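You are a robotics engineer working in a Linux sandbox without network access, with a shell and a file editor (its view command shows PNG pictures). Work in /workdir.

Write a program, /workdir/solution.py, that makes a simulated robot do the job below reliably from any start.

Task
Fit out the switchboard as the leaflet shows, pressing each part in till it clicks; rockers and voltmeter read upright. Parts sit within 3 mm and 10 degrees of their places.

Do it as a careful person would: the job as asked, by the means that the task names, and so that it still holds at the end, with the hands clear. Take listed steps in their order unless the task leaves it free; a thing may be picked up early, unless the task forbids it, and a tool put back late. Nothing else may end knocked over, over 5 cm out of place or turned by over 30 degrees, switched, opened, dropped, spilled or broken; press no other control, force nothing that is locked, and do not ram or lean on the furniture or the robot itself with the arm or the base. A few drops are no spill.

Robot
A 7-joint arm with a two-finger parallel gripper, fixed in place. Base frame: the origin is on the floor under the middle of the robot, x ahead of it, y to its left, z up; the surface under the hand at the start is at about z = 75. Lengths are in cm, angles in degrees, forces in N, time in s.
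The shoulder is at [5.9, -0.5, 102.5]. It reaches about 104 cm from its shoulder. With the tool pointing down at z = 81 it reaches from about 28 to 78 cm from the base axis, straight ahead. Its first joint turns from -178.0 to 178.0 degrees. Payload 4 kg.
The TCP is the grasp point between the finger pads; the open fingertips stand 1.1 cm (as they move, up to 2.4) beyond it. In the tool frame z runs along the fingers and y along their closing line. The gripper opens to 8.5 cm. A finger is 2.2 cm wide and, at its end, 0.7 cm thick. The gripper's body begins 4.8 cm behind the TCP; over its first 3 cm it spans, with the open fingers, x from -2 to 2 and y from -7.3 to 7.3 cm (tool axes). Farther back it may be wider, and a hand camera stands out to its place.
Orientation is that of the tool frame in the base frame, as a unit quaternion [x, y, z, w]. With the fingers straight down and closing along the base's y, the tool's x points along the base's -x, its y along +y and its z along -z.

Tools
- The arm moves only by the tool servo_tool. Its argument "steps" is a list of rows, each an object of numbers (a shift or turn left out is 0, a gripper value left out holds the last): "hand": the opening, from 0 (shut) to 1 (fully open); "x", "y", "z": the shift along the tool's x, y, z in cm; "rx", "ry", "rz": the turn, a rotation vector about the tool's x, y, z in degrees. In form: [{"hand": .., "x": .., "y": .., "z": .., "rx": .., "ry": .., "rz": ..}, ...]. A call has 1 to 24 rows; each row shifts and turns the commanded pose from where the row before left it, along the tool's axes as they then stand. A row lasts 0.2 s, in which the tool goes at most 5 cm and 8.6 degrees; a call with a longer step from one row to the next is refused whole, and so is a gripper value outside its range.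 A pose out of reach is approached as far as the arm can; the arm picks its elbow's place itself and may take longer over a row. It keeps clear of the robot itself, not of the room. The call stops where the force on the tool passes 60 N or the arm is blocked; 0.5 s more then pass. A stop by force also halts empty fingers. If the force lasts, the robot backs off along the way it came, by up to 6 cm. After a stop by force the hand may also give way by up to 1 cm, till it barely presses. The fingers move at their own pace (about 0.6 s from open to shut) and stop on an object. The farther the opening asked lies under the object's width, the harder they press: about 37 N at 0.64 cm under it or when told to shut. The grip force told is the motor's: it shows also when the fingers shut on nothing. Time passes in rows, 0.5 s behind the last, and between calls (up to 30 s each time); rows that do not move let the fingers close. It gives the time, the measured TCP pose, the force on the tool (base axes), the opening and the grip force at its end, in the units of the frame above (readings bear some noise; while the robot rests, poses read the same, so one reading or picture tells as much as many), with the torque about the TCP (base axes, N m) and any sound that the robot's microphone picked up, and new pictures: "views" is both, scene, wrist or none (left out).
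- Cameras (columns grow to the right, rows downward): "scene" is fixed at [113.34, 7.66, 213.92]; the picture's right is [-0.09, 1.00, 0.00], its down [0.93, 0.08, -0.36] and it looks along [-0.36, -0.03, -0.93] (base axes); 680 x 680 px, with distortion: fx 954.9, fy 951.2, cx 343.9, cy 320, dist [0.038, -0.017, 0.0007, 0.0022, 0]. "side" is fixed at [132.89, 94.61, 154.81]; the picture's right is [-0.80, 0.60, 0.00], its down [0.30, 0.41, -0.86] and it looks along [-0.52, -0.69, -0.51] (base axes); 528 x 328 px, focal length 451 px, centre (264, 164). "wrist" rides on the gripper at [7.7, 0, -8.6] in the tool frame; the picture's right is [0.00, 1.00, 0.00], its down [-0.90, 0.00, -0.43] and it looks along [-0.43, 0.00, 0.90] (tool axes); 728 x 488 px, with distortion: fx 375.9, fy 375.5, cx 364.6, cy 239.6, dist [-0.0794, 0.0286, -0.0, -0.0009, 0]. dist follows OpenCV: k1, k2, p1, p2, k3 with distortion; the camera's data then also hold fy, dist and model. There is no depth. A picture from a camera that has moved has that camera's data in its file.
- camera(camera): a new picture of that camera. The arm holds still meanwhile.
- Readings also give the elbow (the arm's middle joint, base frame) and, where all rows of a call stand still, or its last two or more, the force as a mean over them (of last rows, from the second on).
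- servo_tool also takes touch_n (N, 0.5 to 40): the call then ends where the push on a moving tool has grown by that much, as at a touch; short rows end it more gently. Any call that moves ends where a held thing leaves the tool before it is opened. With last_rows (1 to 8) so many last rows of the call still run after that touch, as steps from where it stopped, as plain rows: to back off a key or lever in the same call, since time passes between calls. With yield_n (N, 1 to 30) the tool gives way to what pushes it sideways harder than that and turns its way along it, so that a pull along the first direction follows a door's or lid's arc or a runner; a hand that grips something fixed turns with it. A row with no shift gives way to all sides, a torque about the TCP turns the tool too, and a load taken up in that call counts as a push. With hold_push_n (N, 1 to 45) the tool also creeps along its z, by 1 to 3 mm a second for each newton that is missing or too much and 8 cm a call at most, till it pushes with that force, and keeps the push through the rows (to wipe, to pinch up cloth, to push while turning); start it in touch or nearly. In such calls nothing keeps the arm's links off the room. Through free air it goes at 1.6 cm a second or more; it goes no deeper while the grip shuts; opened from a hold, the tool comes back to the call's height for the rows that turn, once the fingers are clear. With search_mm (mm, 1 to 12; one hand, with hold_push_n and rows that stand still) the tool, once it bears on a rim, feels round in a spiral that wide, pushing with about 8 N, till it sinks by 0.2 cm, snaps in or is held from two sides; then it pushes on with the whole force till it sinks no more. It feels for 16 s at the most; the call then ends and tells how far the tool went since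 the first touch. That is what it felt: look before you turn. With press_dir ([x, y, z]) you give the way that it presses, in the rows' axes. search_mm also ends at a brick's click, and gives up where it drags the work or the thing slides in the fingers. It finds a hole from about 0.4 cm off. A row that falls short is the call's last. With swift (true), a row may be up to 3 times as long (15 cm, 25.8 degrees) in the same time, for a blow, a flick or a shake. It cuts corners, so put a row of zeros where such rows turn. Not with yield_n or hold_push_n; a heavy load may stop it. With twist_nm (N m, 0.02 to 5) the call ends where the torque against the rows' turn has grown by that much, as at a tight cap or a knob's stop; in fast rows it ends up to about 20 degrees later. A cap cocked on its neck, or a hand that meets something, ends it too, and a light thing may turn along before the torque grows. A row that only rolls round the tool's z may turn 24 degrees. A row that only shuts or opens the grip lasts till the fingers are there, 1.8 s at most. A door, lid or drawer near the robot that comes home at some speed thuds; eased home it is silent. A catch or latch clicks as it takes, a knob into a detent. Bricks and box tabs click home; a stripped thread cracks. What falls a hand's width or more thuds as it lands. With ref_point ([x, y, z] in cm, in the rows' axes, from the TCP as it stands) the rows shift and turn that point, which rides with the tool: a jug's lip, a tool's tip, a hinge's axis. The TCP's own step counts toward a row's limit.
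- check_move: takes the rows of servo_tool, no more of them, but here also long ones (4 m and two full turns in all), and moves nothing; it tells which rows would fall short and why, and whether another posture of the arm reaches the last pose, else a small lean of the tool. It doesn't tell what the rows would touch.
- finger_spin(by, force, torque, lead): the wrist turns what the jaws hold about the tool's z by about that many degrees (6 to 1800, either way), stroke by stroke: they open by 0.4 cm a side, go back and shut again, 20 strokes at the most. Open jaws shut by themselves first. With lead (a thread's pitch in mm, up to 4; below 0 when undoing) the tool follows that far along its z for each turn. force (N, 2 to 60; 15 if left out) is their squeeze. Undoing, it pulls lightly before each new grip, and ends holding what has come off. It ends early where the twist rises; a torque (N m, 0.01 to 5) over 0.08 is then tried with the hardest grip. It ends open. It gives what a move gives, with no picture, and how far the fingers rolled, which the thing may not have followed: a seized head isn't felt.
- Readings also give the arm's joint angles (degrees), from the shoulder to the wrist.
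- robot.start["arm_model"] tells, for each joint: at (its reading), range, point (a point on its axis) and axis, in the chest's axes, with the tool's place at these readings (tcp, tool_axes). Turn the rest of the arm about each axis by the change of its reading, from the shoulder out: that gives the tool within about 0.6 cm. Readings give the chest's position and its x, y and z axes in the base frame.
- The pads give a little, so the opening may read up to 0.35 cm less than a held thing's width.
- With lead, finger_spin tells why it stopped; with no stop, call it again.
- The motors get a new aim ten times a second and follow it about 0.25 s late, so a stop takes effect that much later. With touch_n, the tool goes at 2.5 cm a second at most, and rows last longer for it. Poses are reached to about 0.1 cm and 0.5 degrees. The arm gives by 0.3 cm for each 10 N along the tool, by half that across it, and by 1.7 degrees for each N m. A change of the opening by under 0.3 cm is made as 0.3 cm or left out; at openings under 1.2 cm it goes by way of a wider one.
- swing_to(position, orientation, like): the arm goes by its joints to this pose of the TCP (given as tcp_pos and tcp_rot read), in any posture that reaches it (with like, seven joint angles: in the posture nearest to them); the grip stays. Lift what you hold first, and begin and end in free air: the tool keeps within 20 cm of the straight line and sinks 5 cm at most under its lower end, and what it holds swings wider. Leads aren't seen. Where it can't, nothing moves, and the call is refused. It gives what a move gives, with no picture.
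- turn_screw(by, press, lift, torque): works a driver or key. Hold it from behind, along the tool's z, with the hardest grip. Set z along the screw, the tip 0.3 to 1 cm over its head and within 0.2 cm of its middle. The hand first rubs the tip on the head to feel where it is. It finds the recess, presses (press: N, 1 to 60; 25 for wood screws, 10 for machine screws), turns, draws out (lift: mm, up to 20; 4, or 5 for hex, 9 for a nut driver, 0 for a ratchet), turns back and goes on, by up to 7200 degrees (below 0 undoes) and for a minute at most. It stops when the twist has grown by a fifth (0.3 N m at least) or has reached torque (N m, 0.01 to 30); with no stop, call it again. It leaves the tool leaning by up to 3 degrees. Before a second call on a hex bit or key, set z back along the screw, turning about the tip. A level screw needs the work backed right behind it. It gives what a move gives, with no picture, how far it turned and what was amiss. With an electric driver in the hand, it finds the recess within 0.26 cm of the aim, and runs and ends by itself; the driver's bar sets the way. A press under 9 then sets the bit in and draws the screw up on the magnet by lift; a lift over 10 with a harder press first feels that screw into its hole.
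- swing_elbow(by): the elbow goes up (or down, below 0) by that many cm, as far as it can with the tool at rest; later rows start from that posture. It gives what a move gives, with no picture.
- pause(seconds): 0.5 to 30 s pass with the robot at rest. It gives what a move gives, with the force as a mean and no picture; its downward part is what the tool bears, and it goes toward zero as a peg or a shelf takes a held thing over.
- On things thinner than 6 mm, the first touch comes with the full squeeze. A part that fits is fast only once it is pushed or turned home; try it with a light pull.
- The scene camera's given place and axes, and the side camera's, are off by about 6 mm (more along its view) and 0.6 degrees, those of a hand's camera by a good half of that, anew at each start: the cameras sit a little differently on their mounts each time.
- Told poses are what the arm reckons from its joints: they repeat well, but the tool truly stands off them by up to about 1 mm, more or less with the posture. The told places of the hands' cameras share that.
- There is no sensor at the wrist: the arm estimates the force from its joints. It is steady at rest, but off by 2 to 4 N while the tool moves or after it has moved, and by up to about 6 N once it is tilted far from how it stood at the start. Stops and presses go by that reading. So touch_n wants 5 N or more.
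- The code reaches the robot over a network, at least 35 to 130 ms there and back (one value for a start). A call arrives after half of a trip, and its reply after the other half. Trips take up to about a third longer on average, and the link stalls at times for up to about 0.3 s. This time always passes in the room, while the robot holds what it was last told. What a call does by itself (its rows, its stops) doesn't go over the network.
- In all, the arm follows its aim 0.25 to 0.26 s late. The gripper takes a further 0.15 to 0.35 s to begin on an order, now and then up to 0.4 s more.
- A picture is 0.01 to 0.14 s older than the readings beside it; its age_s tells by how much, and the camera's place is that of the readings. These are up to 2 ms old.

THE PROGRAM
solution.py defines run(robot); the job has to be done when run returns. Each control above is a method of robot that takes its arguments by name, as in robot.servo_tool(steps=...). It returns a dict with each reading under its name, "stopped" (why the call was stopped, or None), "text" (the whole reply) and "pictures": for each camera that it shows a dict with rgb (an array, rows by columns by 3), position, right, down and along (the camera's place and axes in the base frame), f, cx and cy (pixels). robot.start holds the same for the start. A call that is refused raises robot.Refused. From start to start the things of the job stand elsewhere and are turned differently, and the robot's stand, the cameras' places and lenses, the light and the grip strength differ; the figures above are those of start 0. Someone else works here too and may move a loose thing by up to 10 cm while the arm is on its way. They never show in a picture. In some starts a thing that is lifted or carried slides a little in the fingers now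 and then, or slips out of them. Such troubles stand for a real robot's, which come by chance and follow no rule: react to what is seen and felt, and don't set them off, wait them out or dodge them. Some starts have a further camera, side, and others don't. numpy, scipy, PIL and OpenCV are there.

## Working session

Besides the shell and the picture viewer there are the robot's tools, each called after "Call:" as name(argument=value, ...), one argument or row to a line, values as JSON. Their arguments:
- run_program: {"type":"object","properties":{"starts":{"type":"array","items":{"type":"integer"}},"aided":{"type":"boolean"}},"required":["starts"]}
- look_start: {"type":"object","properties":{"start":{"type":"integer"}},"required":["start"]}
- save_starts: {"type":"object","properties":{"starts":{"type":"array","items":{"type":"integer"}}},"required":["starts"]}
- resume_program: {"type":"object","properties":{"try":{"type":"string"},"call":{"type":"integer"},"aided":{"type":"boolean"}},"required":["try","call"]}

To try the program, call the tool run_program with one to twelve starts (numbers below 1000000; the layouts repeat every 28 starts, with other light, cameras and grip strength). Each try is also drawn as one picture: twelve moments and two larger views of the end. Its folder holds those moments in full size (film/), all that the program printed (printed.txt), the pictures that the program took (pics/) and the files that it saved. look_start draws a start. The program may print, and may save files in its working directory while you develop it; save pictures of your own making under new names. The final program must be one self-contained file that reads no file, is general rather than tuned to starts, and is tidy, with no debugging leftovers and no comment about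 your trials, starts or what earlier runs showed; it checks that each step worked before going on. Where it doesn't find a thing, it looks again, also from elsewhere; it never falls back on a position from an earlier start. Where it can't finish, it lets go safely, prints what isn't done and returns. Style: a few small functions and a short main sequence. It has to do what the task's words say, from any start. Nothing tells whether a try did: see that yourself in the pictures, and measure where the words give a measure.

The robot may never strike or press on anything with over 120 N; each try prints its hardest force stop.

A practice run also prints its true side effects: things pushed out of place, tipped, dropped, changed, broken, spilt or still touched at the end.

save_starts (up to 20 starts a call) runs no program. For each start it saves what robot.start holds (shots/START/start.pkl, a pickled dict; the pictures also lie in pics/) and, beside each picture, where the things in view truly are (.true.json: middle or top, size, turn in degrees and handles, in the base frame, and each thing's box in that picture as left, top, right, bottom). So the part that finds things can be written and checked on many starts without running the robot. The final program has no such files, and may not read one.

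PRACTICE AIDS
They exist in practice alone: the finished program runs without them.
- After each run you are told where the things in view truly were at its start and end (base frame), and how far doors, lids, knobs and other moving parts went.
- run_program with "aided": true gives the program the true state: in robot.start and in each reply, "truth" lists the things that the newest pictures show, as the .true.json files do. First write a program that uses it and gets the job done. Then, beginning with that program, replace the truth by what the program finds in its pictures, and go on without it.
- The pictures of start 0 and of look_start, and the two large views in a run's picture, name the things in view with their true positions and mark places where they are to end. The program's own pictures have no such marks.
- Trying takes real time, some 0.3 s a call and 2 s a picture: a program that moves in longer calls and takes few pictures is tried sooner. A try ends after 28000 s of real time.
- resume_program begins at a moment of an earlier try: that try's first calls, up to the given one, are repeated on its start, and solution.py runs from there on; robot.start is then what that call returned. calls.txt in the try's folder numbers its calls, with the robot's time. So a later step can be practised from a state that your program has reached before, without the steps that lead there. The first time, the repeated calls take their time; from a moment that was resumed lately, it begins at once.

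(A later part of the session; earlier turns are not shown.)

```bash
cd /workdir; cat src/f_bench.py src/g_plan.py
```

```text
# ---------------------------------------------------------------- what is known of the bench

def block(T, corners):
    """The box, or cylinder, round some corners: its frame's inverse, half sizes and rounding."""
    low, high = corners.min(0), corners.max(0)
    return inv(T @ pose((low + high) / 2)), (high - low) / 2, (high - low)[0] / 2 * (len(corners) > 24)


class Room:
    """Blocks on the table that the hand has to keep off."""

    def __init__(self, blocks, floor=TABLE):
        self.frames, self.halves, self.roundings = (np.array(column) for column in zip(*blocks))
        self.floor = floor

    def clearance(self, points, limit=2.0):
        """The least distance from the points to any block or the floor, up to a limit; below 0 inside."""
        least = min(limit, points[:, 2].min() - self.floor)
        if least < 0:
            return least
        outside = abs(self.frames[:, :3, :3] @ points.T + self.frames[:, :3, 3:]) - self.halves[..., None]
        which, point = np.nonzero(outside.max(1) < least)
        rounding, (x, y, z) = self.roundings[which], outside[which, :, point].T
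        x, y = x + rounding, y + rounding
        side = np.hypot(np.maximum(x, 0), np.maximum(y, 0)) + np.minimum(np.maximum(x, y), 0) - rounding
        return (np.hypot(np.maximum(side, 0), np.maximum(z, 0)) + np.minimum(np.maximum(side, z), 0)).min(initial=least)

    def hides(self, eye, points):
        """Whether a block stands between the eye and each point."""
        hidden = np.zeros(points.shape[:-1], bool)
        for frame, half in zip(self.frames, self.halves):
            start = apply(frame, eye)
            way = apply(frame, points) - start + 1e-9
            a, b = (-half - start) / way, (half - start) / way
            hidden |= np.minimum(a, b).max(-1).clip(0) < np.maximum(a, b).min(-1).clip(None, 1)
        return hidden


@dataclass
class Bench:
    parts: list
    case: np.ndarray = None
    leaflet: np.ndarray = None
    holder: np.ndarray = None
    boards: list = field(default_factory=list)
    spots: np.ndarray = None

    def seat(self, part, spin=0):
        return self.case @ pose(part.seat, turn(Z, spin))

    def case_shape(self):
        """The case as it now looks, with the parts that are in it."""
        return CASE + [(paint, apply(inv(self.case) @ part.where, corners + 0.01 * Z))
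                       for part in self.parts if part.seated for paint, corners in part.head]

    def move_case(self, case):
        for part in self.parts:
            if part.seated:
                part.where = case @ inv(self.case) @ part.where
        self.case = case

    def surfaces(self):
        """The pose and size of each raised top, lowest first."""
        return [*[(board, (24, 26)) for board in self.boards], *[(self.holder, (22, 4))] * bool(self.boards), (self.case, (25, 21))]

    def floor(self, points, margin):
        """The height of what lies under each point, with the raised tops grown by a margin."""
        heights = np.full(points.shape[:-1], TABLE)
        for T, size in self.surfaces():
            heights[(abs(apply(inv(T), points)[..., :2]) < np.divide(size, 2) + margin).all(-1)] = T[2, 3]
        return heights

    def landfall(self, eye, point, height):
        """Where the line of sight to a point first comes down to this height over what lies under it."""
        line = eye + np.outer((np.arange(PANEL + height, TABLE, -0.1) - eye[2]) / (point[2] - eye[2]), point - eye)
        return line[(line[:, 2] - self.floor(line, -0.5) < height + 0.05).argmax()]

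    def landings(self, part, T):
        """The rises by which a part in this pose might come to rest: on what is under it, or in its seat."""
        corners, seat = apply(T, part.corners), self.seat(part)[:3, 3]
        floors = {self.floor(corners, margin).max() for margin in (-1.2, 0.6)}
        in_seat = T[2, 2] > 0.99 and norm(seat[:2] - T[:2, 3]) < 1.5
        return [floor - corners[:, 2].min() for floor in floors] + [seat[2] - T[2, 3]] * bool(in_seat)

    def unrest(self, part, T):
        """A penalty for a part that would float, or sink in farther than a hole lets it."""
        corners, head = apply(T, part.corners), apply(T, part.head[-1][1])
        floating = (corners[:, 2] - self.floor(corners, 0.8)).min()
        sunk = max((np.minimum(self.floor(corners, -0.8), BOARD_TOP) - corners[:, 2]).max(),
                   (self.floor(head, -0.8) - head[:, 2]).max())
        return 0.8 * np.clip(max(floating, sunk) - 0.25, 0, 0.3)

    def off_wall(self, point):
        """The direction away from the case, if the point lies in the shadow of its wall."""
        local = apply(inv(self.case), point) * [1, 1, 0]
        away = local - np.clip(local, [-12, -10, 0], [12, 10, 0])
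        return self.case[:3, :3] @ unit(away) if 0 < norm(away) < 4.5 and point[2] < PANEL - 1 else np.zeros(3)

    def in_holder(self, point):
        return (abs(apply(inv(self.holder), point)) < [11, 1.8, 0.4]).all()

    def in_hole(self, part, T):
        """Whether the part would stand in the holder, or loosely in its seat."""
        return (part.kind == "breaker" and self.in_holder(T[:3, 3])) or norm(T[:3, 3] - self.seat(part)[:3, 3]) < 0.5

    def others(self, part):
        return [other for other in self.parts if other is not part and other.where is not None]

    def leaflet_blocks(self):
        face_on = self.leaflet @ pose(axes=LEAFLET_LEAN)
        return [block(face_on, slab(44.5, 32, -3, 0.8, at=(0, 14.85))), block(self.leaflet, slab(44.5, 11, 0, 24, at=(0, 17.5)))]

    def unexplained(self, view, points, on_case):
        """Whether the view of each point is free of the leaflet, the seated parts and, unless on it, the case."""
        blocks = self.leaflet_blocks() + [block(self.case, slab(25, 21, 0, -4))] * (not on_case)
        blocks += [block(part.where, 1.1 * corners) for part in self.parts if part.seated for _, corners in part.pieces]
        return ~Room(blocks).hides(view.eye, points)

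    def room(self, without=None, floor=TABLE):
        blocks = self.leaflet_blocks() + [block(T, slab(*np.add(size, 0.1), 0, -9)) for T, size in self.surfaces()]
        blocks += [block(self.case, slab(0.5, 3.3, 0, 0.75, at=(x, BREAKER_ROW))) for x in (-11.05, 11.05)]
        blocks += [block(other.where, corners) for other in self.others(without) for _, corners in other.pieces]
        return Room(blocks, floor)


# ---------------------------------------------------------------- planning

HOVER = 3.0    # how far from its end a careful approach begins
Holds = namedtuple("Holds", "poses widths merits firm")    # each pose is the tool's in the part's frame
Move = namedtuple("Move", "cost hold width opening goal final rough", defaults=[None] * 6)


def corner_holds(width):
    """Holds with a corner of each pad on a lying breaker, which leave its foot free to go into a slot."""
    for lean, part_turn, tool_turn in itertools.product((30, 37, 45), *[(np.eye(4), HALF_TURN)] * 2):
        corner = pose([-0.18, 0, 2.2 * math.cos(math.radians(lean)) - 0.1], turn(Y, -90 - lean))
        yield part_turn @ corner @ pose([-1.1, 0, -fingertip(width)]) @ tool_turn, width, 0.3, False


@lru_cache(maxsize=None)
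def holds(kind):
    """All the ways in which the fingers can sit squarely on a part."""
    rows = list(corner_holds(2.0)) if kind == "breaker" else []
    for grip in one_of(kind).grips:
        middle = grip.zone.mean(0)
        for y, tilt in itertools.product((grip.axis, -grip.axis), np.arange(0, 360, 7.5)):
            z = turn(y, tilt) @ (X if y[2] else -Z)
            R = np.column_stack([np.cross(y, z), y, z])
            across, _, along = ((grip.zone - middle) @ R).T
            for bite, aside in itertools.product((-0.15, 0.05, 0.3, 0.55, 0.8, 1.1), (0, -0.5, 0.5)):
                share = np.mean((abs(across - aside) < 1.1) & (along < bite))
                if share > 0.33:
                    hold = pose(middle + R @ [aside, 0, bite - fingertip(grip.width)], R)
                    merit = min(share, 3 * share - 1.24) - 0.3 * abs(aside) - 0.04 * norm(middle[:2])
                    rows.append((hold, grip.width, merit, grip.firm))
    return Holds(*map(np.array, zip(*rows)))


def rough_holds(part):
    """Holds that close level from any side on the part as it now lies; it may turn in them."""
    rows = []
    for yaw in range(0, 360, 15):
        axes = part.where[:3, :3].T @ turn(Z, heading(part.where[:3, 1]) + yaw)
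        low, high = (part.corners @ axes).min(0), (part.corners @ axes).max(0)
        (x, y, z), width = (low + high) / 2, high[1] - low[1]
        zone = face((x - 0.5, y, low[2] + 0.2), (x + 0.5, y, z + 0.35))
        for tilt, aside, height in itertools.product(range(-45, 46, 15), np.linspace(-1, 1, 9), (0.17, 0.35, 0.7)):
            tips = pose([x + aside, y, low[2] + height + 1.1 * abs(math.sin(math.radians(tilt)))], pointing_down(0, tilt))
            across, _, along = apply(inv(tips), zone).T
            share = np.mean((abs(across) < 1.1) & (along < 0))
            if share > 0.33 and width < 7:
                rows.append((pose(axes=axes) @ tips @ pose(-fingertip(width) * Z), width, share - 0.2 * (abs(aside) + width), False))
    return Holds(*map(np.array, zip(*rows)))


def tilt_of(tools):
    return np.degrees(np.arccos(np.clip(-tools[..., 2, 2], -1, 1)))


def strain(tools):
    """A penalty for poses that twist the wrist or stretch the arm; infinite if they can't be come down to."""
    stack = tools.reshape(-1, 4, 4)
    above = pose(HOVER * Z) @ stack
    cost = 0.04 * np.maximum(stretch(above) - 68, 0) + abs(joint_angles(stack)[:, [4, 6]]).sum(1) / 1500
    return np.where(within_reach(stack) & within_reach(above), cost, np.inf).reshape(tools.shape[:-2])


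def raised(tool, by):
    """The tool lifted, as nearly straight up as the pads can slide."""
    return shifted(tool, by * unit(Z - tool[2, 1] * tool[:3, 1]))


def crowding(room, tool, width, opening):
    """A penalty for gripping or letting go close to other things; infinite if the hand would touch them."""
    shut, apart = hand_points(round(width, 1)), hand_points(round(opening, 1))
    points = [apply(tool, shut), *[apply(raised(tool, by), apart) for by in (0, 1.2, HOVER)],
              arm_points(joint_angles(tool[None])[0])]
    clear = room.clearance(np.vstack(points), 0.7)
    return 1.2 * (0.7 - clear) if clear > 0.12 else math.inf


def approach(room, tool, width):
    """The penalty for taking a part at this pose, and the opening to come down with."""
    roomy = crowding(room, tool, width, width + 1.5)
    if roomy < 0.3:
        return roomy, width + 1.5
    return min((roomy, width + 1.5), (crowding(room, tool, width, width + 0.8) + 0.3, width + 0.8))


def best_first(poses, merits, penalty, apart=10):
    """Costs and indices, by falling merit less penalty, of poses that are turned some degrees apart.

    The longer the search takes, the sooner it settles for one.
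    """
    merits, judged = merits.copy(), []
    for tried in range(3000):
        index = merits.argmax()
        if judged and min(judged)[0] <= tried / 1500 - merits[index]:
            yield min(judged)
            alike = (poses[:, :3, :3] * poses[min(judged)[1], :3, :3]).sum((1, 2)) > 1 + 2 * math.cos(math.radians(apart))
            merits[alike], judged = -np.inf, [(cost, i) for cost, i in judged if not alike[i]]
        elif merits[index] == -np.inf:
            return
        else:
            cost, merits[index] = penalty(index) - merits[index], -np.inf
            if cost < math.inf:
                judged.append((cost, index))


def pickings(room, options, where):
    """The merit of each hold where the part now is, and a function for its penalty and opening."""
    tools, merits = where @ options.poses, np.full(len(options.poses), -np.inf)
    steep = tilt_of(tools) < 62
    merits[steep] = options.merits[steep] - strain(tools[steep]) - (tilt_of(tools[steep]) / 70) ** 3
    return merits, lru_cache(maxsize=None)(lambda i: approach(room, tools[i], options.widths[i]))


def cheapest(moves):
    return min(filter(None, moves), key=lambda move: move.cost, default=None)


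def seats(bench, part):
    """Costs and poses in which the part can be pressed in. A cover that is far off has to be brought in aslant."""
    leans = (0, 5, -5, 10, -10) if part.kind == "cover" else (0,)
    for spin, lean in itertools.product(part.spins, leans):
        backward = part.kind == "breaker" and spin == 180    # the leaflet shows its button toward the rockers
        yield 1.5 * backward + 0.3 * abs(lean), bench.seat(part, spin) @ pose(axes=turn(X, lean))


def seating(room, part, choices, final):
    """A function that gives the best way to take the part from a pose and put it in a hole: home if final, else loosely."""
    options, (extras, goals) = holds(part.kind), map(np.array, zip(*choices))
    tilts, costs = tilt_of(options.poses), np.full((len(options.poses), len(goals)), np.inf)
    fit = options.firm & (tilts < 31) if final else tilts < 65
    costs[fit] = extras + strain(goals @ options.poses[fit, None]) + 0.012 * tilts[fit, None]
    goals, short = goals[costs.argmin(1)], pose(0.5 * Z * (not final))
    placing = lru_cache(maxsize=None)(
        lambda i: crowding(room, short @ goals[i] @ options.poses[i], options.widths[i], options.widths[i] + 0.8))

    def move_from(where):
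        merits, picking = pickings(room, options, where)
        ranked = best_first(options.poses, merits - costs.min(1), lambda i: placing(i) + (placing(i) < math.inf and picking(i)[0]))
        return next((Move(cost, options.poses[i], options.widths[i], picking(i)[1], goals[i], final) for cost, i in ranked), None)

    return move_from


def resting_places(bench, room, part, start, hold, width, up):
    """Costs and poses, handiest first, in which the part held at `start` can be let go with `up` pointing up."""
    attitude = pose(axes=facing(up).T) @ pose(-part.middle)
    attitude[2, 3] -= apply(attitude, part.corners)[:, 2].min()
    spots = bench.spots
    for other in bench.others(part):
        spots = spots[norm(spots[:, :3] - other.centre, axis=1) > 7.5]
    goals = np.tile([pose(axes=turn(Z, yaw)) @ attitude for yaw in range(0, 360, 15)], (len(spots), 1, 1))
    spots = spots.repeat(24, 0)
    goals[:, :3, 3] += spots[:, :3]
    tools, places = goals @ hold, spots[:, :2]
    merits = (np.minimum(spots[:, 3], 20) / 25 - strain(tools) - abs(joint_angles(tools) - joint_angles(start[None])).max(1) / 300
              - norm(places - start[:2, 3], axis=1) / 70 - norm(places - bench.case[:2, 3], axis=1) / 140
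              - np.maximum(norm(places - SHOULDER[:2], axis=1) - 66, 0) / 20)
    merits[norm(tools[:, :2, 3] - HAND * tools[:, :2, 2] - bench.case[:2, 3], axis=1) > 55] = -np.inf    # the wrist stays over the table

    def penalty(index):
        corners = apply(goals[index], part.corners)
        free = np.ptp(bench.floor(corners, 1)) == 0 and room.clearance(corners + Z) > 0.9
        return crowding(room, tools[index], width, width + 1.2) if free else math.inf

    return ((cost, goals[index]) for cost, index in best_first(goals, merits, penalty, 50))


def move_to_rest(bench, room, part, options, where, ups, next_move, hold_count, place_count):
    """The best way to set the part down with one of `ups` pointing up, counting in the `next_move` from there."""
    (merits, picking), ups = pickings(room, options, where), np.array(ups)
    level = abs(options.poses[:, :3, 1] @ ups.T)
    tilts = np.degrees(np.arccos(np.clip(-options.poses[:, :3, 2] @ ups.T, -1, 1)))
    costs = np.where((level < 0.2) & (tilts < 72), level + (tilts / 70) ** 3, np.inf)
    ups, moves = ups[costs.argmin(1)], []

    def penalty(i):
        lowest = (apply(options.poses[i], hand_points(round(options.widths[i], 1))) @ ups[i]).min()
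        clear = lowest - (part.corners @ ups[i]).min()
        return picking(i)[0] + max(0, 0.8 - clear) if clear > 0.12 else math.inf

    for tried, (cost, i) in enumerate(best_first(options.poses, merits - costs.min(1), penalty), 1):
        hold, width = options.poses[i], options.widths[i]
        places = itertools.islice(resting_places(bench, room, part, where @ hold, hold, width, ups[i]), 7)
        moves += itertools.islice((Move(cost + effort + then.cost, hold, width, picking(i)[1], goal, False)
                                   for effort, goal in places if (then := next_move(goal))), place_count)
        if tried >= hold_count * (1 if moves else 2):
            break
    return cheapest(moves)


def plan(bench, part):
    """The next move: into the seat; else upright onto a free spot, or a breaker into a slot; else onto its side;
    else, held any way, just out of a tight spot."""
    room, options = bench.room(part), holds(part.kind)
    seat_it = seating(room, part, seats(bench, part), True)
    slots = [slot for slot in (part.slot, bench.seat(part)) if slot is not None and part.kind == "breaker"]
    slot_it = [seating(room, part, [(0, slot @ spin)], False) for slot in slots for spin in (np.eye(4), HALF_TURN)]

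    def stand_it(where, hold_count=2):
        if slots:
            return cheapest(move_from(where) for move_from in slot_it)
        return move_to_rest(bench, room, part, options, where, [Z], seat_it, hold_count, 1)

    def free_it(where):
        move = move_to_rest(bench, room, part, rough_holds(part), where, [where[2, :3]], lambda _: Move(0), 4, 1)
        return move and move._replace(rough=True)

    return ((part.readable and seat_it(part.where)) or stand_it(part.where, 4)
            or (part.lying and move_to_rest(bench, room, part, options, part.where, part.lying, stand_it, 2, 4))
            or free_it(part.where))


def viewpoint(room, target, distance, yaw=0):
    """A free pose of the tool with its camera over the target, looking down as nearly as the arm allows."""
    for tilt, swing in itertools.product((25, 33, 41, 49, 57, 12, 0), (0, 30, -30, 60, -60)):
        camera = pose(target, pointing_down(azimuth(target) + yaw + swing, tilt)) @ pose(axes=HAND_CAMERA[:3, :3])
        tool = camera @ pose([-0.13 * distance, 0, -distance]) @ inv(HAND_CAMERA)
        q = joints(tool)
        if q is not None and stretch(tool) < LONGEST - 1 and room.clearance(body_points(q, 8.5)) > 1.5:
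            return tool
    return None


def body_points(q, gap, load=()):
    return np.vstack([apply(tool_pose(q), np.vstack([hand_points(round(gap, 1)), *load])), arm_points(q)])


def lifted(tool, height):
    """The tool at no less than this height, drawn in as far as the arm's reach needs."""
    tool = shifted(tool, max(height - tool[2, 3], 0) * Z)
    while stretch(tool) > LONGEST - 0.01:
        tool = shifted(tool, -0.3 * turn(Z, azimuth(tool[:3, 3])) @ X)
    return tool


def route(room, start, end, gap, load):
    """Poses that lead from start to end: up, across by the joints no higher than needed, and down."""
    def at_height(tool, height):
        return lifted(shifted(tool, (height - tool[2, 3]) * Z), height)

    def free(tool):
        q = joints(tool, slack=8)
        return q is not None and room.clearance(body_points(q, gap, load)) > 1

    ends = joint_angles(np.array([start, end]))
    tools = [tool_pose(q) for q in np.linspace(*ends, 2 + int(np.ptp(ends, axis=0).max() / 3))]
    heights = np.array([next((height for height in np.arange(lowest, 128) if free(at_height(tool, height))), np.inf)
                        for tool, lowest in zip(tools, np.linspace(start[2, 3], end[2, 3], len(tools)))])
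    if np.isinf(heights).any():
        return None
    steps = abs(np.subtract.outer(*[np.arange(len(tools))] * 2))
    slope = max(1.5, 2 * abs(end[2, 3] - start[2, 3]) / len(tools))
    raises = (heights - slope * np.maximum(steps - 1, 0)).max(1)
    return [at_height(tool, height) for tool, height in zip(tools, raises)] + [end]
```

```bash
cd /workdir; cat src/h_arm.py src/i_job.py
```

```text
# ---------------------------------------------------------------- moving and looking

class Setback(Exception):
    """A step did not work out."""


def stops_along(start, path, step):
    """Poses along a path, evenly spaced and no farther apart than one row may go."""
    poses, lengths = [start, *path], [0]
    for a, b in zip(poses, poses[1:]):
        way = inv(a) @ b
        lengths.append(lengths[-1] + max(norm(way[:3, 3]) / step, norm(rotation_vector(way[:3, :3])) / 7.5, 1e-6))
    for length in np.linspace(0, lengths[-1], 1 + math.ceil(lengths[-1]))[1:]:
        k = min(np.searchsorted(lengths, length), len(path))
        way, share = inv(poses[k - 1]) @ poses[k], (length - lengths[k - 1]) / (lengths[k] - lengths[k - 1])
        yield poses[k - 1] @ pose(share * way[:3, 3], turn(rotation_vector(way[:3, :3]), share))


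def row(a, b):
    way = inv(a) @ b
    return dict(zip(("x", "y", "z", "rx", "ry", "rz"), map(float, [*way[:3, 3], *rotation_vector(way[:3, :3])])))


class Arm:
    """The robot, its latest readings and how its two cameras truly sit."""

    def __init__(self, robot):
        self.robot, self.reply = robot, robot.start
        self.mounts = {"wrist": np.eye(4), "scene": np.eye(4)}
        self.hold, self.load = None, []    # the tool's pose on the held part, and that part's corners in the tool frame
        self.clicked = False

    @property
    def tool(self):
        return pose(self.reply["tcp_pos"], Rotation.from_quat(self.reply["tcp_rot"]).as_matrix())

    @property
    def gap(self):
        return float(np.clip(self.reply["finger_gap"], 0, 8.5))

    def servo(self, steps, **options):
        self.reply = self.robot.servo_tool(steps=steps, **options)
        for sound in re.findall(r"\b(snap|pop)\b", self.reply["text"]):
            self.clicked = sound == "snap"

    def grip(self, gap):
        self.servo([{"hand": float(np.clip(gap / 8.5, 0, 1))}])

    def follow(self, path, step=4.2, rest=0, **options):
        """Go through the poses with the elbow up, and rest for some rows; False if the arm was stopped."""
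        stops = [self.tool, *stops_along(self.tool, path, step)]
        rows = [row(a, b) for a, b in zip(stops, stops[1:])]
        for first in range(0, len(rows), 12):
            self.servo(rows[first:first + 12] + [{}] * rest * (first + 12 >= len(rows)), **options)
            if self.reply["stopped"]:
                return False
            if not options and self.reply["elbow"][2] < limbs(joint_angles(self.tool[None])[0])[1][2, 3] - 2:
                self.reply = self.robot.swing_elbow(by=30)
        return True

    def unwind(self, q):
        """From whatever posture it starts in, bring the arm to these joint angles."""
        self.follow([lifted(self.tool, 113)])
        start, roll = joint_angles(self.tool[None])[0], self.reply["joint angles"][6]
        start[6] = roll + wrap(start[6] - roll)
        self.follow([tool_pose(between) for between in np.linspace(start, q, 40)])
        with suppress(self.robot.Refused):
            self.reply = self.robot.swing_to(position=self.reply["tcp_pos"], orientation=self.reply["tcp_rot"], like=q.tolist())

    def go(self, bench, end, held=None):
        """Travel to a pose, well above the parts and round the leaflet."""
        path = route(bench.room(held, floor=PANEL + 0.5), self.tool, end, self.gap, self.load)
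        if path is None:
            raise Setback("no free way")
        if not self.follow(path, rest=2):
            raise Setback(f"stopped on the way: {self.reply['stopped']}")

    def feel_to(self, above, end):
        """Line up above a pose and go gently to it, or till something bears; returns how far short the tool is."""
        path = [above, end]
        for _ in range(4):
            before = self.tool
            arrived = self.follow(path, step=0.5, touch_n=7)
            short, path = norm(self.tool[:3, 3] - end[:3, 3]), [end]
            if arrived or short < 0.3 or norm(self.tool[:3, 3] - before[:3, 3]) < 0.3:
                break
        return short

    def press(self, force, **search):
        """Bear straight down with a force; a search circles by some millimetres while it is on a rim."""
        self.servo([{}] * 5, hold_push_n=force, press_dir=(self.tool[:3, :3].T @ -Z).tolist(), **search)

    def view(self, camera="wrist"):
        view = View(self.robot.camera(camera=camera)["pictures"][camera], self.mounts[camera])
        hide_robot(view, camera, self.tool, self.gap, np.array(self.reply["elbow"]))
        return view


def hide_robot(view, camera, tool, gap, elbow):
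    """Mark the parts of a picture that the robot itself fills."""
    if camera == "wrist":
        view.free[round(0.9 * len(view.free)):] = 0
        for half, line in finger_links(gap):
            view.cover(view.free, apply(tool, [(x, y, z) for x in (-half, half) for y, z in line]), 0, 4)
        return
    cube, wrist = slab(11, 11, -5.5, 5.5), tool[:3, 3] - HAND * tool[:3, 2]
    view.cover(view.free, apply(tool, hand_points(8.5)), 0, 12)
    for a, b in ((SHOULDER, elbow), (elbow, wrist)):
        view.cover(view.free, np.vstack([a + cube, b + cube]), 0, 12)


# ---------------------------------------------------------------- the job

def across(point):
    """The level direction at right angles to the arm's reach toward a point."""
    return turn(Z, azimuth(point)) @ Y


def look(arm, bench, targets, distance, yaws=(0, 0, 0, 0), held=None):
    """Hand-camera pictures from above each of the targets that the arm can get over."""
    views = []
    if held is None and arm.gap < 8:
        arm.grip(8.5)
    for target, yaw in zip(targets, yaws):
        tool = viewpoint(bench.room(held), target, distance, yaw)
        if tool is not None:
            arm.go(bench, tool, held)
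            views.append(arm.view())
            for corners in arm.load:
                views[-1].cover(views[-1].free, apply(arm.tool, corners), 0, 10)
    return views


def look_over(arm, bench, centre, distance, held=None, yaw=0):
    """Two pictures of a spot from either side of it, the nearer side first."""
    sides = [centre + side * (3 + 0.13 * distance) * turn(Z, yaw) @ across(centre) for side in (-1, 1)]
    return look(arm, bench, sorted(sides, key=lambda p: norm(p - arm.tool[:3, 3])), distance, (yaw, yaw), held)


def parking(bearing):
    """Joint angles that put the hand high up and near the base, out of the scene camera's way."""
    return np.array([bearing, 0, 0, 72, 0, 105, 0], float)


def survey_bench(arm, bench):
    """Find the case and the leaflet in a scene picture that also shows the boards, from a parked arm."""
    bearing = azimuth(arm.tool[:3, 3])
    for aside in (0, 35, -35):
        arm.unwind(parking(bearing + aside))
        scene = arm.view("scene")
        case = find_case(scene)
        leaflet = find_leaflet(scene, case.pose) if case.score > 0.45 else Fit(0, None)
        if leaflet.score > 0.45 and len(list(find_boards(scene, case.pose))) > 1:
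            bench.case, bench.leaflet = case.pose, leaflet.pose
            return scene
    raise Setback("the case, the leaflet or a board was not found")


def measure_case(arm, bench, scene):
    """Measure the case and the hand camera's offset from four sides, and square the scene camera with them."""
    centre = bench.case[:3, 3] - 3 * turn(Z, azimuth(bench.case[:3, 3])) @ X
    views = look(arm, bench, [centre + side * across(centre) for side in (0, -7, 7, 0)], 25, (50, 0, 0, -50))
    rough = best_fit(views, CASE, [shifted(bench.case, offset) for offset in face((-1.5, -1.5, 0), (1.5, 1.5, 0))[::6]],
                     ON_TABLE, (24, 16, 10, 6, 3))
    case, arm.mounts["wrist"] = calibrate(views, rough.pose)
    if support(views, CASE, case) < 0.5:
        raise Setback("the case could not be measured")
    correction = case @ inv(bench.case)
    bench.case, bench.leaflet, scene.camera = case, correction @ bench.leaflet, correction @ scene.camera
    arm.mounts["scene"] = inv(scene.told) @ scene.camera


def measure_boards(arm, bench, scene):
    """Measure each board from above, and take stock of the parts on and round it."""
    looks = [(look_over(arm, bench, rough[:3, 3] + 1.5 * Z, 32), rough) for rough in find_boards(scene, bench.case)]
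    bench.boards = [fit.pose for views, rough in looks if views and (fit := fit_board(views, rough)).score > 0.35]
    if len(bench.boards) < 2:
        raise Setback("the boards could not be measured")
    bench.holder = find_holder([view for views, _ in looks for view in views], bench.boards)
    bench.spots = find_spots(scene, bench)
    for views, rough in looks:
        update_parts(bench, views, rough[:3, 3], 44)


def sweep(arm, bench, part, spot):
    """Whether the part shows within 20 cm of a spot."""
    views = look_over(arm, bench, np.array([*spot[:2], BOARD_TOP + 1.5]), 32)
    return any(part in update_parts(bench, views, spot, 44, part, on_case) for on_case in (False, True))


def look_closely(arm, bench, part):
    """Pictures that fix the part's pose, taken over where it is thought to be; None if it is not there."""
    for _ in range(3):
        centre = part.centre
        if part.kind == "cover":
            views = look(arm, bench, apply(part.where, [(-9, 0, 0), (0, -4, 3), (0, 4, 3), (9, 0, 0)]), 23)
        else:
            views = look_over(arm, bench, centre + 5 * bench.off_wall(centre), 19.5, yaw=(0, 50, -50)[part.setbacks % 3])
        if part not in update_parts(bench, views, centre, 22, part, on_case=centre[2] > PANEL - 0.5):
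            return None
        if norm(part.centre - centre) < 3:
            read_way_up(views, part)
            return views
    return None


def leads(arm, bench, part):
    """Spots at which to search for a part: where it was, what the scene camera suggests, then all over the table."""
    last, spots = bench.case[:3, 3], bench.spots[:, :3]
    if part.where is not None:
        last, part.where = part.centre, None
        yield last
    arm.go(bench, tool_pose(parking(azimuth(bench.case[:3, 3]))))
    scene = arm.view("scene")
    fits = [fit for on_case, size in ((False, 120), (True, 32))
            for fit in sightings(bench, [scene], part, bench.case[:3, 3], size, on_case)]
    for spot in [fit.pose[:3, 3] for fit in sorted(fits, key=lambda fit: -fit.score)[:3]]:
        if norm(spots - spot, axis=1).min() < 17 and all(norm(other.centre - spot) > 2.5 for other in bench.others(part)):
            yield spot
    while len(spots):
        spot = spots[norm(spots - last, axis=1).argmin()]
        spots = spots[norm(spots - spot, axis=1) > 22]
        yield spot


def locate(arm, bench, part):
    """Fresh close pictures of the part, wherever it has got to."""
    views = part.where is not None and look_closely(arm, bench, part)
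    for spot in () if views else leads(arm, bench, part):
        views = sweep(arm, bench, part, spot) and look_closely(arm, bench, part)
        if views:
            break
        part.where = None
    if not views:
        raise Setback("it was not found")
    return views


def least_gap(move):
    """The opening below which the fingers no longer have the part as planned."""
    return 0.25 if move.rough else max(move.width - 0.8, 0.25)


def pick(arm, bench, part, move, views):
    """Take the part as planned, after a last look from just above it, and lift it."""
    arm.grip(move.opening)
    arm.go(bench, raised(part.where @ move.hold, HOVER), held=part)
    last = arm.view()
    note("hover", bench=bench, part=part, views=views + [last], move=move)
    if support([last], part.head if bench.in_hole(part, part.where) else part.pieces, part.where, 8) < 0.2:
        raise Setback("it has moved")
    part.where = settle(bench, views + [last], part, part.where, (4, 3, 2)).pose
    note("refit", bench=bench, part=part, views=views + [last], move=move)
    if part.kind == "breaker" and part.slot is None and part.where[2, 2] > 0.9999 and bench.in_holder(part.where[:3, 3]):
        part.slot = part.where
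    tool = part.where @ move.hold
    if arm.feel_to(raised(tool, HOVER - 0.5), tool) > 0.4:
        raise Setback("the fingers met something")
    arm.grip(0)
    part.misses = part.misses + [part.centre] if arm.gap < 0.25 else []
    if not least_gap(move) + 0.2 < arm.gap < move.width + 0.6:
        raise Setback(f"the grip is {arm.gap:.1f} cm wide")
    arm.hold, arm.load, arm.clicked = move.hold, [apply(inv(move.hold), part.corners)], False
    arm.follow([shifted(arm.tool, HOVER * Z)], step=1.5)
    check_grip(arm, bench, part, move)


def check_grip(arm, bench, part, move):
    """If the part has slipped out, it is next looked for under the hand."""
    if arm.reply["stopped"]:
        arm.grip(0)
    if arm.gap < least_gap(move):
        held = arm.tool @ inv(arm.hold)
        arm.load, part.where = [], shifted(held, bench.landings(part, held)[-1] * Z)
        raise Setback("it slipped out")


def carry(arm, bench, part, move, goal):
    """Bring the part over a goal, and return a picture from there."""
    try:
        arm.go(bench, shifted(goal @ arm.hold, HOVER * Z), held=part)
    finally:
        check_grip(arm, bench, part, move)
    view = arm.view()
    note("carried", bench=bench, part=part, views=[view], move=move, hold=arm.hold)
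    view.cover(view.free, apply(arm.tool, arm.load[0]), 0, 10)
    return view


def let_go(arm, part, opening, where):
    arm.grip(opening)
    arm.load, part.where, part.seated = [], where, arm.clicked
    arm.follow([raised(arm.tool, HOVER)], step=1.5)


def feel_into(arm, home, search):
    """Lower the held part into a hole, circling if it bears on the rim; returns how far short the tool is."""
    arm.feel_to(shifted(home, (HOVER - 0.5) * Z), shifted(home, 0.3 * Z))
    arm.press(9)
    if arm.tool[2, 3] > home[2, 3] + 0.55 and not arm.clicked:
        arm.press(10, search_mm=search)
    return arm.tool[2, 3] - home[2, 3]


def set_down(arm, bench, part, move, goal):
    carry(arm, bench, part, move, goal)
    tool = goal @ arm.hold
    if bench.in_hole(part, goal):
        down = feel_into(arm, tool, 4) < 0.7
        arm.press(3)
    else:
        down = arm.feel_to(shifted(tool, (HOVER - 0.5) * Z), shifted(tool, -0.1 * Z)) < 1.2
    check_grip(arm, bench, part, move)
    if not down:
        bench.spots = bench.spots[norm(bench.spots[:, :3] - goal[:3, 3], axis=1) > 10]
        raise Setback("it could not be set down there")
    let_go(arm, part, move.width + (0.8 if bench.in_hole(part, goal) else 1.2), goal)


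def follow_case(arm, bench, part, view):
    """Whether the case is still where it was; if not, it is found again from higher up."""
    shape = bench.case_shape()
    if support([view], shape, bench.case, 8) > 0.3:
        return True
    views = look_over(arm, bench, bench.case[:3, 3], 34, part)
    fit = best_fit(views, shape, [find_case(view, shape).pose for view in views], ON_TABLE)
    if fit.score < 0.35:
        raise Setback("the case was not found again")
    bench.move_case(fit.pose)
    return False


def push_on_top(arm, bench, part):
    """Press a part that sits loosely in its seat with the shut fingertips."""
    top = apply(part.where, part.pieces[-1][1].mean(0))
    tools = [pose(top, pointing_down(azimuth(top), tilt)) @ pose(-fingertip(0) * Z) for tilt in range(0, 41, 5)]
    tool = min(tools, key=lambda tool: strain(tool) + 0.02 * tilt_of(tool))
    arm.go(bench, shifted(tool, HOVER * Z))
    arm.grip(0)
    arm.feel_to(shifted(tool, (HOVER - 0.5) * Z), tool)
    arm.press(30)
    arm.press(4)
    arm.follow([shifted(arm.tool, HOVER * Z)], step=1.5)
    part.seated = arm.clicked


def press_in(arm, bench, part, move):
    """Feel the part into its seat and push till it clicks and stays."""
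    seat = inv(bench.case) @ move.goal
    if not follow_case(arm, bench, part, carry(arm, bench, part, move, move.goal)):
        carry(arm, bench, part, move, bench.case @ seat)
    home = bench.case @ seat @ arm.hold
    for force, search in ((26, 3), (33, 5)):
        if feel_into(arm, home, search) < 1.2:
            arm.press(force)
        arm.press(4)
        if arm.clicked or (part.kind == "cover" and arm.tool[2, 3] < home[2, 3] + 0.55):
            let_go(arm, part, move.width + 0.8, bench.seat(part, heading(seat[:3, 0])))
            return part.seated or push_on_top(arm, bench, part)
        arm.grip(0)
        check_grip(arm, bench, part, move)
        arm.follow([shifted(arm.tool, (home[2, 3] + HOVER - arm.tool[2, 3]) * Z)], step=0.5, rest=2)
    raise Setback("it did not click")


def recover(arm, bench, part, move):
    """After a setback, end with empty fingers in free air; what is held is put down safely, at worst where it was."""
    if arm.load:
        arm.follow([lifted(arm.tool, PANEL + 7)], step=1.5)
        ups = sorted([Z] + part.lying, key=lambda up: up @ arm.hold[:3, 2])[:2]
        places = (goal for up in ups * 2 for _, goal in itertools.islice(
            resting_places(bench, bench.room(part), part, arm.tool, arm.hold, move.width, up), 1))
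        for goal in itertools.chain([part.where] if part.kind == "breaker" else [], places, [part.where]):
            with suppress(Setback):
                return set_down(arm, bench, part, move, goal)
            if not arm.load:
                break
    arm.grip(max(arm.gap + 1, move.opening if move else 0))
    arm.load = []
    arm.follow([lifted(arm.tool, PANEL + 7)], step=1.5)


def install(arm, bench, part):
    """Find the part, take it and move it on, as often as it takes to get it seated."""
    for _ in range(12):
        move = None
        try:
            views = locate(arm, bench, part)
            move = plan(bench, part)
            if not move:
                raise Setback("there is no way to take it")
            pick(arm, bench, part, move, views)
            if move.final:
                press_in(arm, bench, part, move)
            else:
                set_down(arm, bench, part, move, move.goal)
        except Setback as setback:
            print(f"{part.name}: {setback}")
            part.setbacks += 1
            recover(arm, bench, part, move)
        if part.seated or part.setbacks > 6:
            break
    return part.seated


def run(robot):
    arm, bench = Arm(robot), Bench(leaflet_parts())
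    try:
        scene = survey_bench(arm, bench)
        measure_case(arm, bench, scene)
        measure_boards(arm, bench, scene)
        for part in bench.parts:
            if not install(arm, bench, part):
                break
        arm.follow([lifted(arm.tool, PANEL + 16)])
    except Setback as setback:
        print(setback)
    left = [part.name for part in bench.parts if not part.seated]
    print("Not fitted: " + ", ".join(left) if left else "All parts are fitted.")
```

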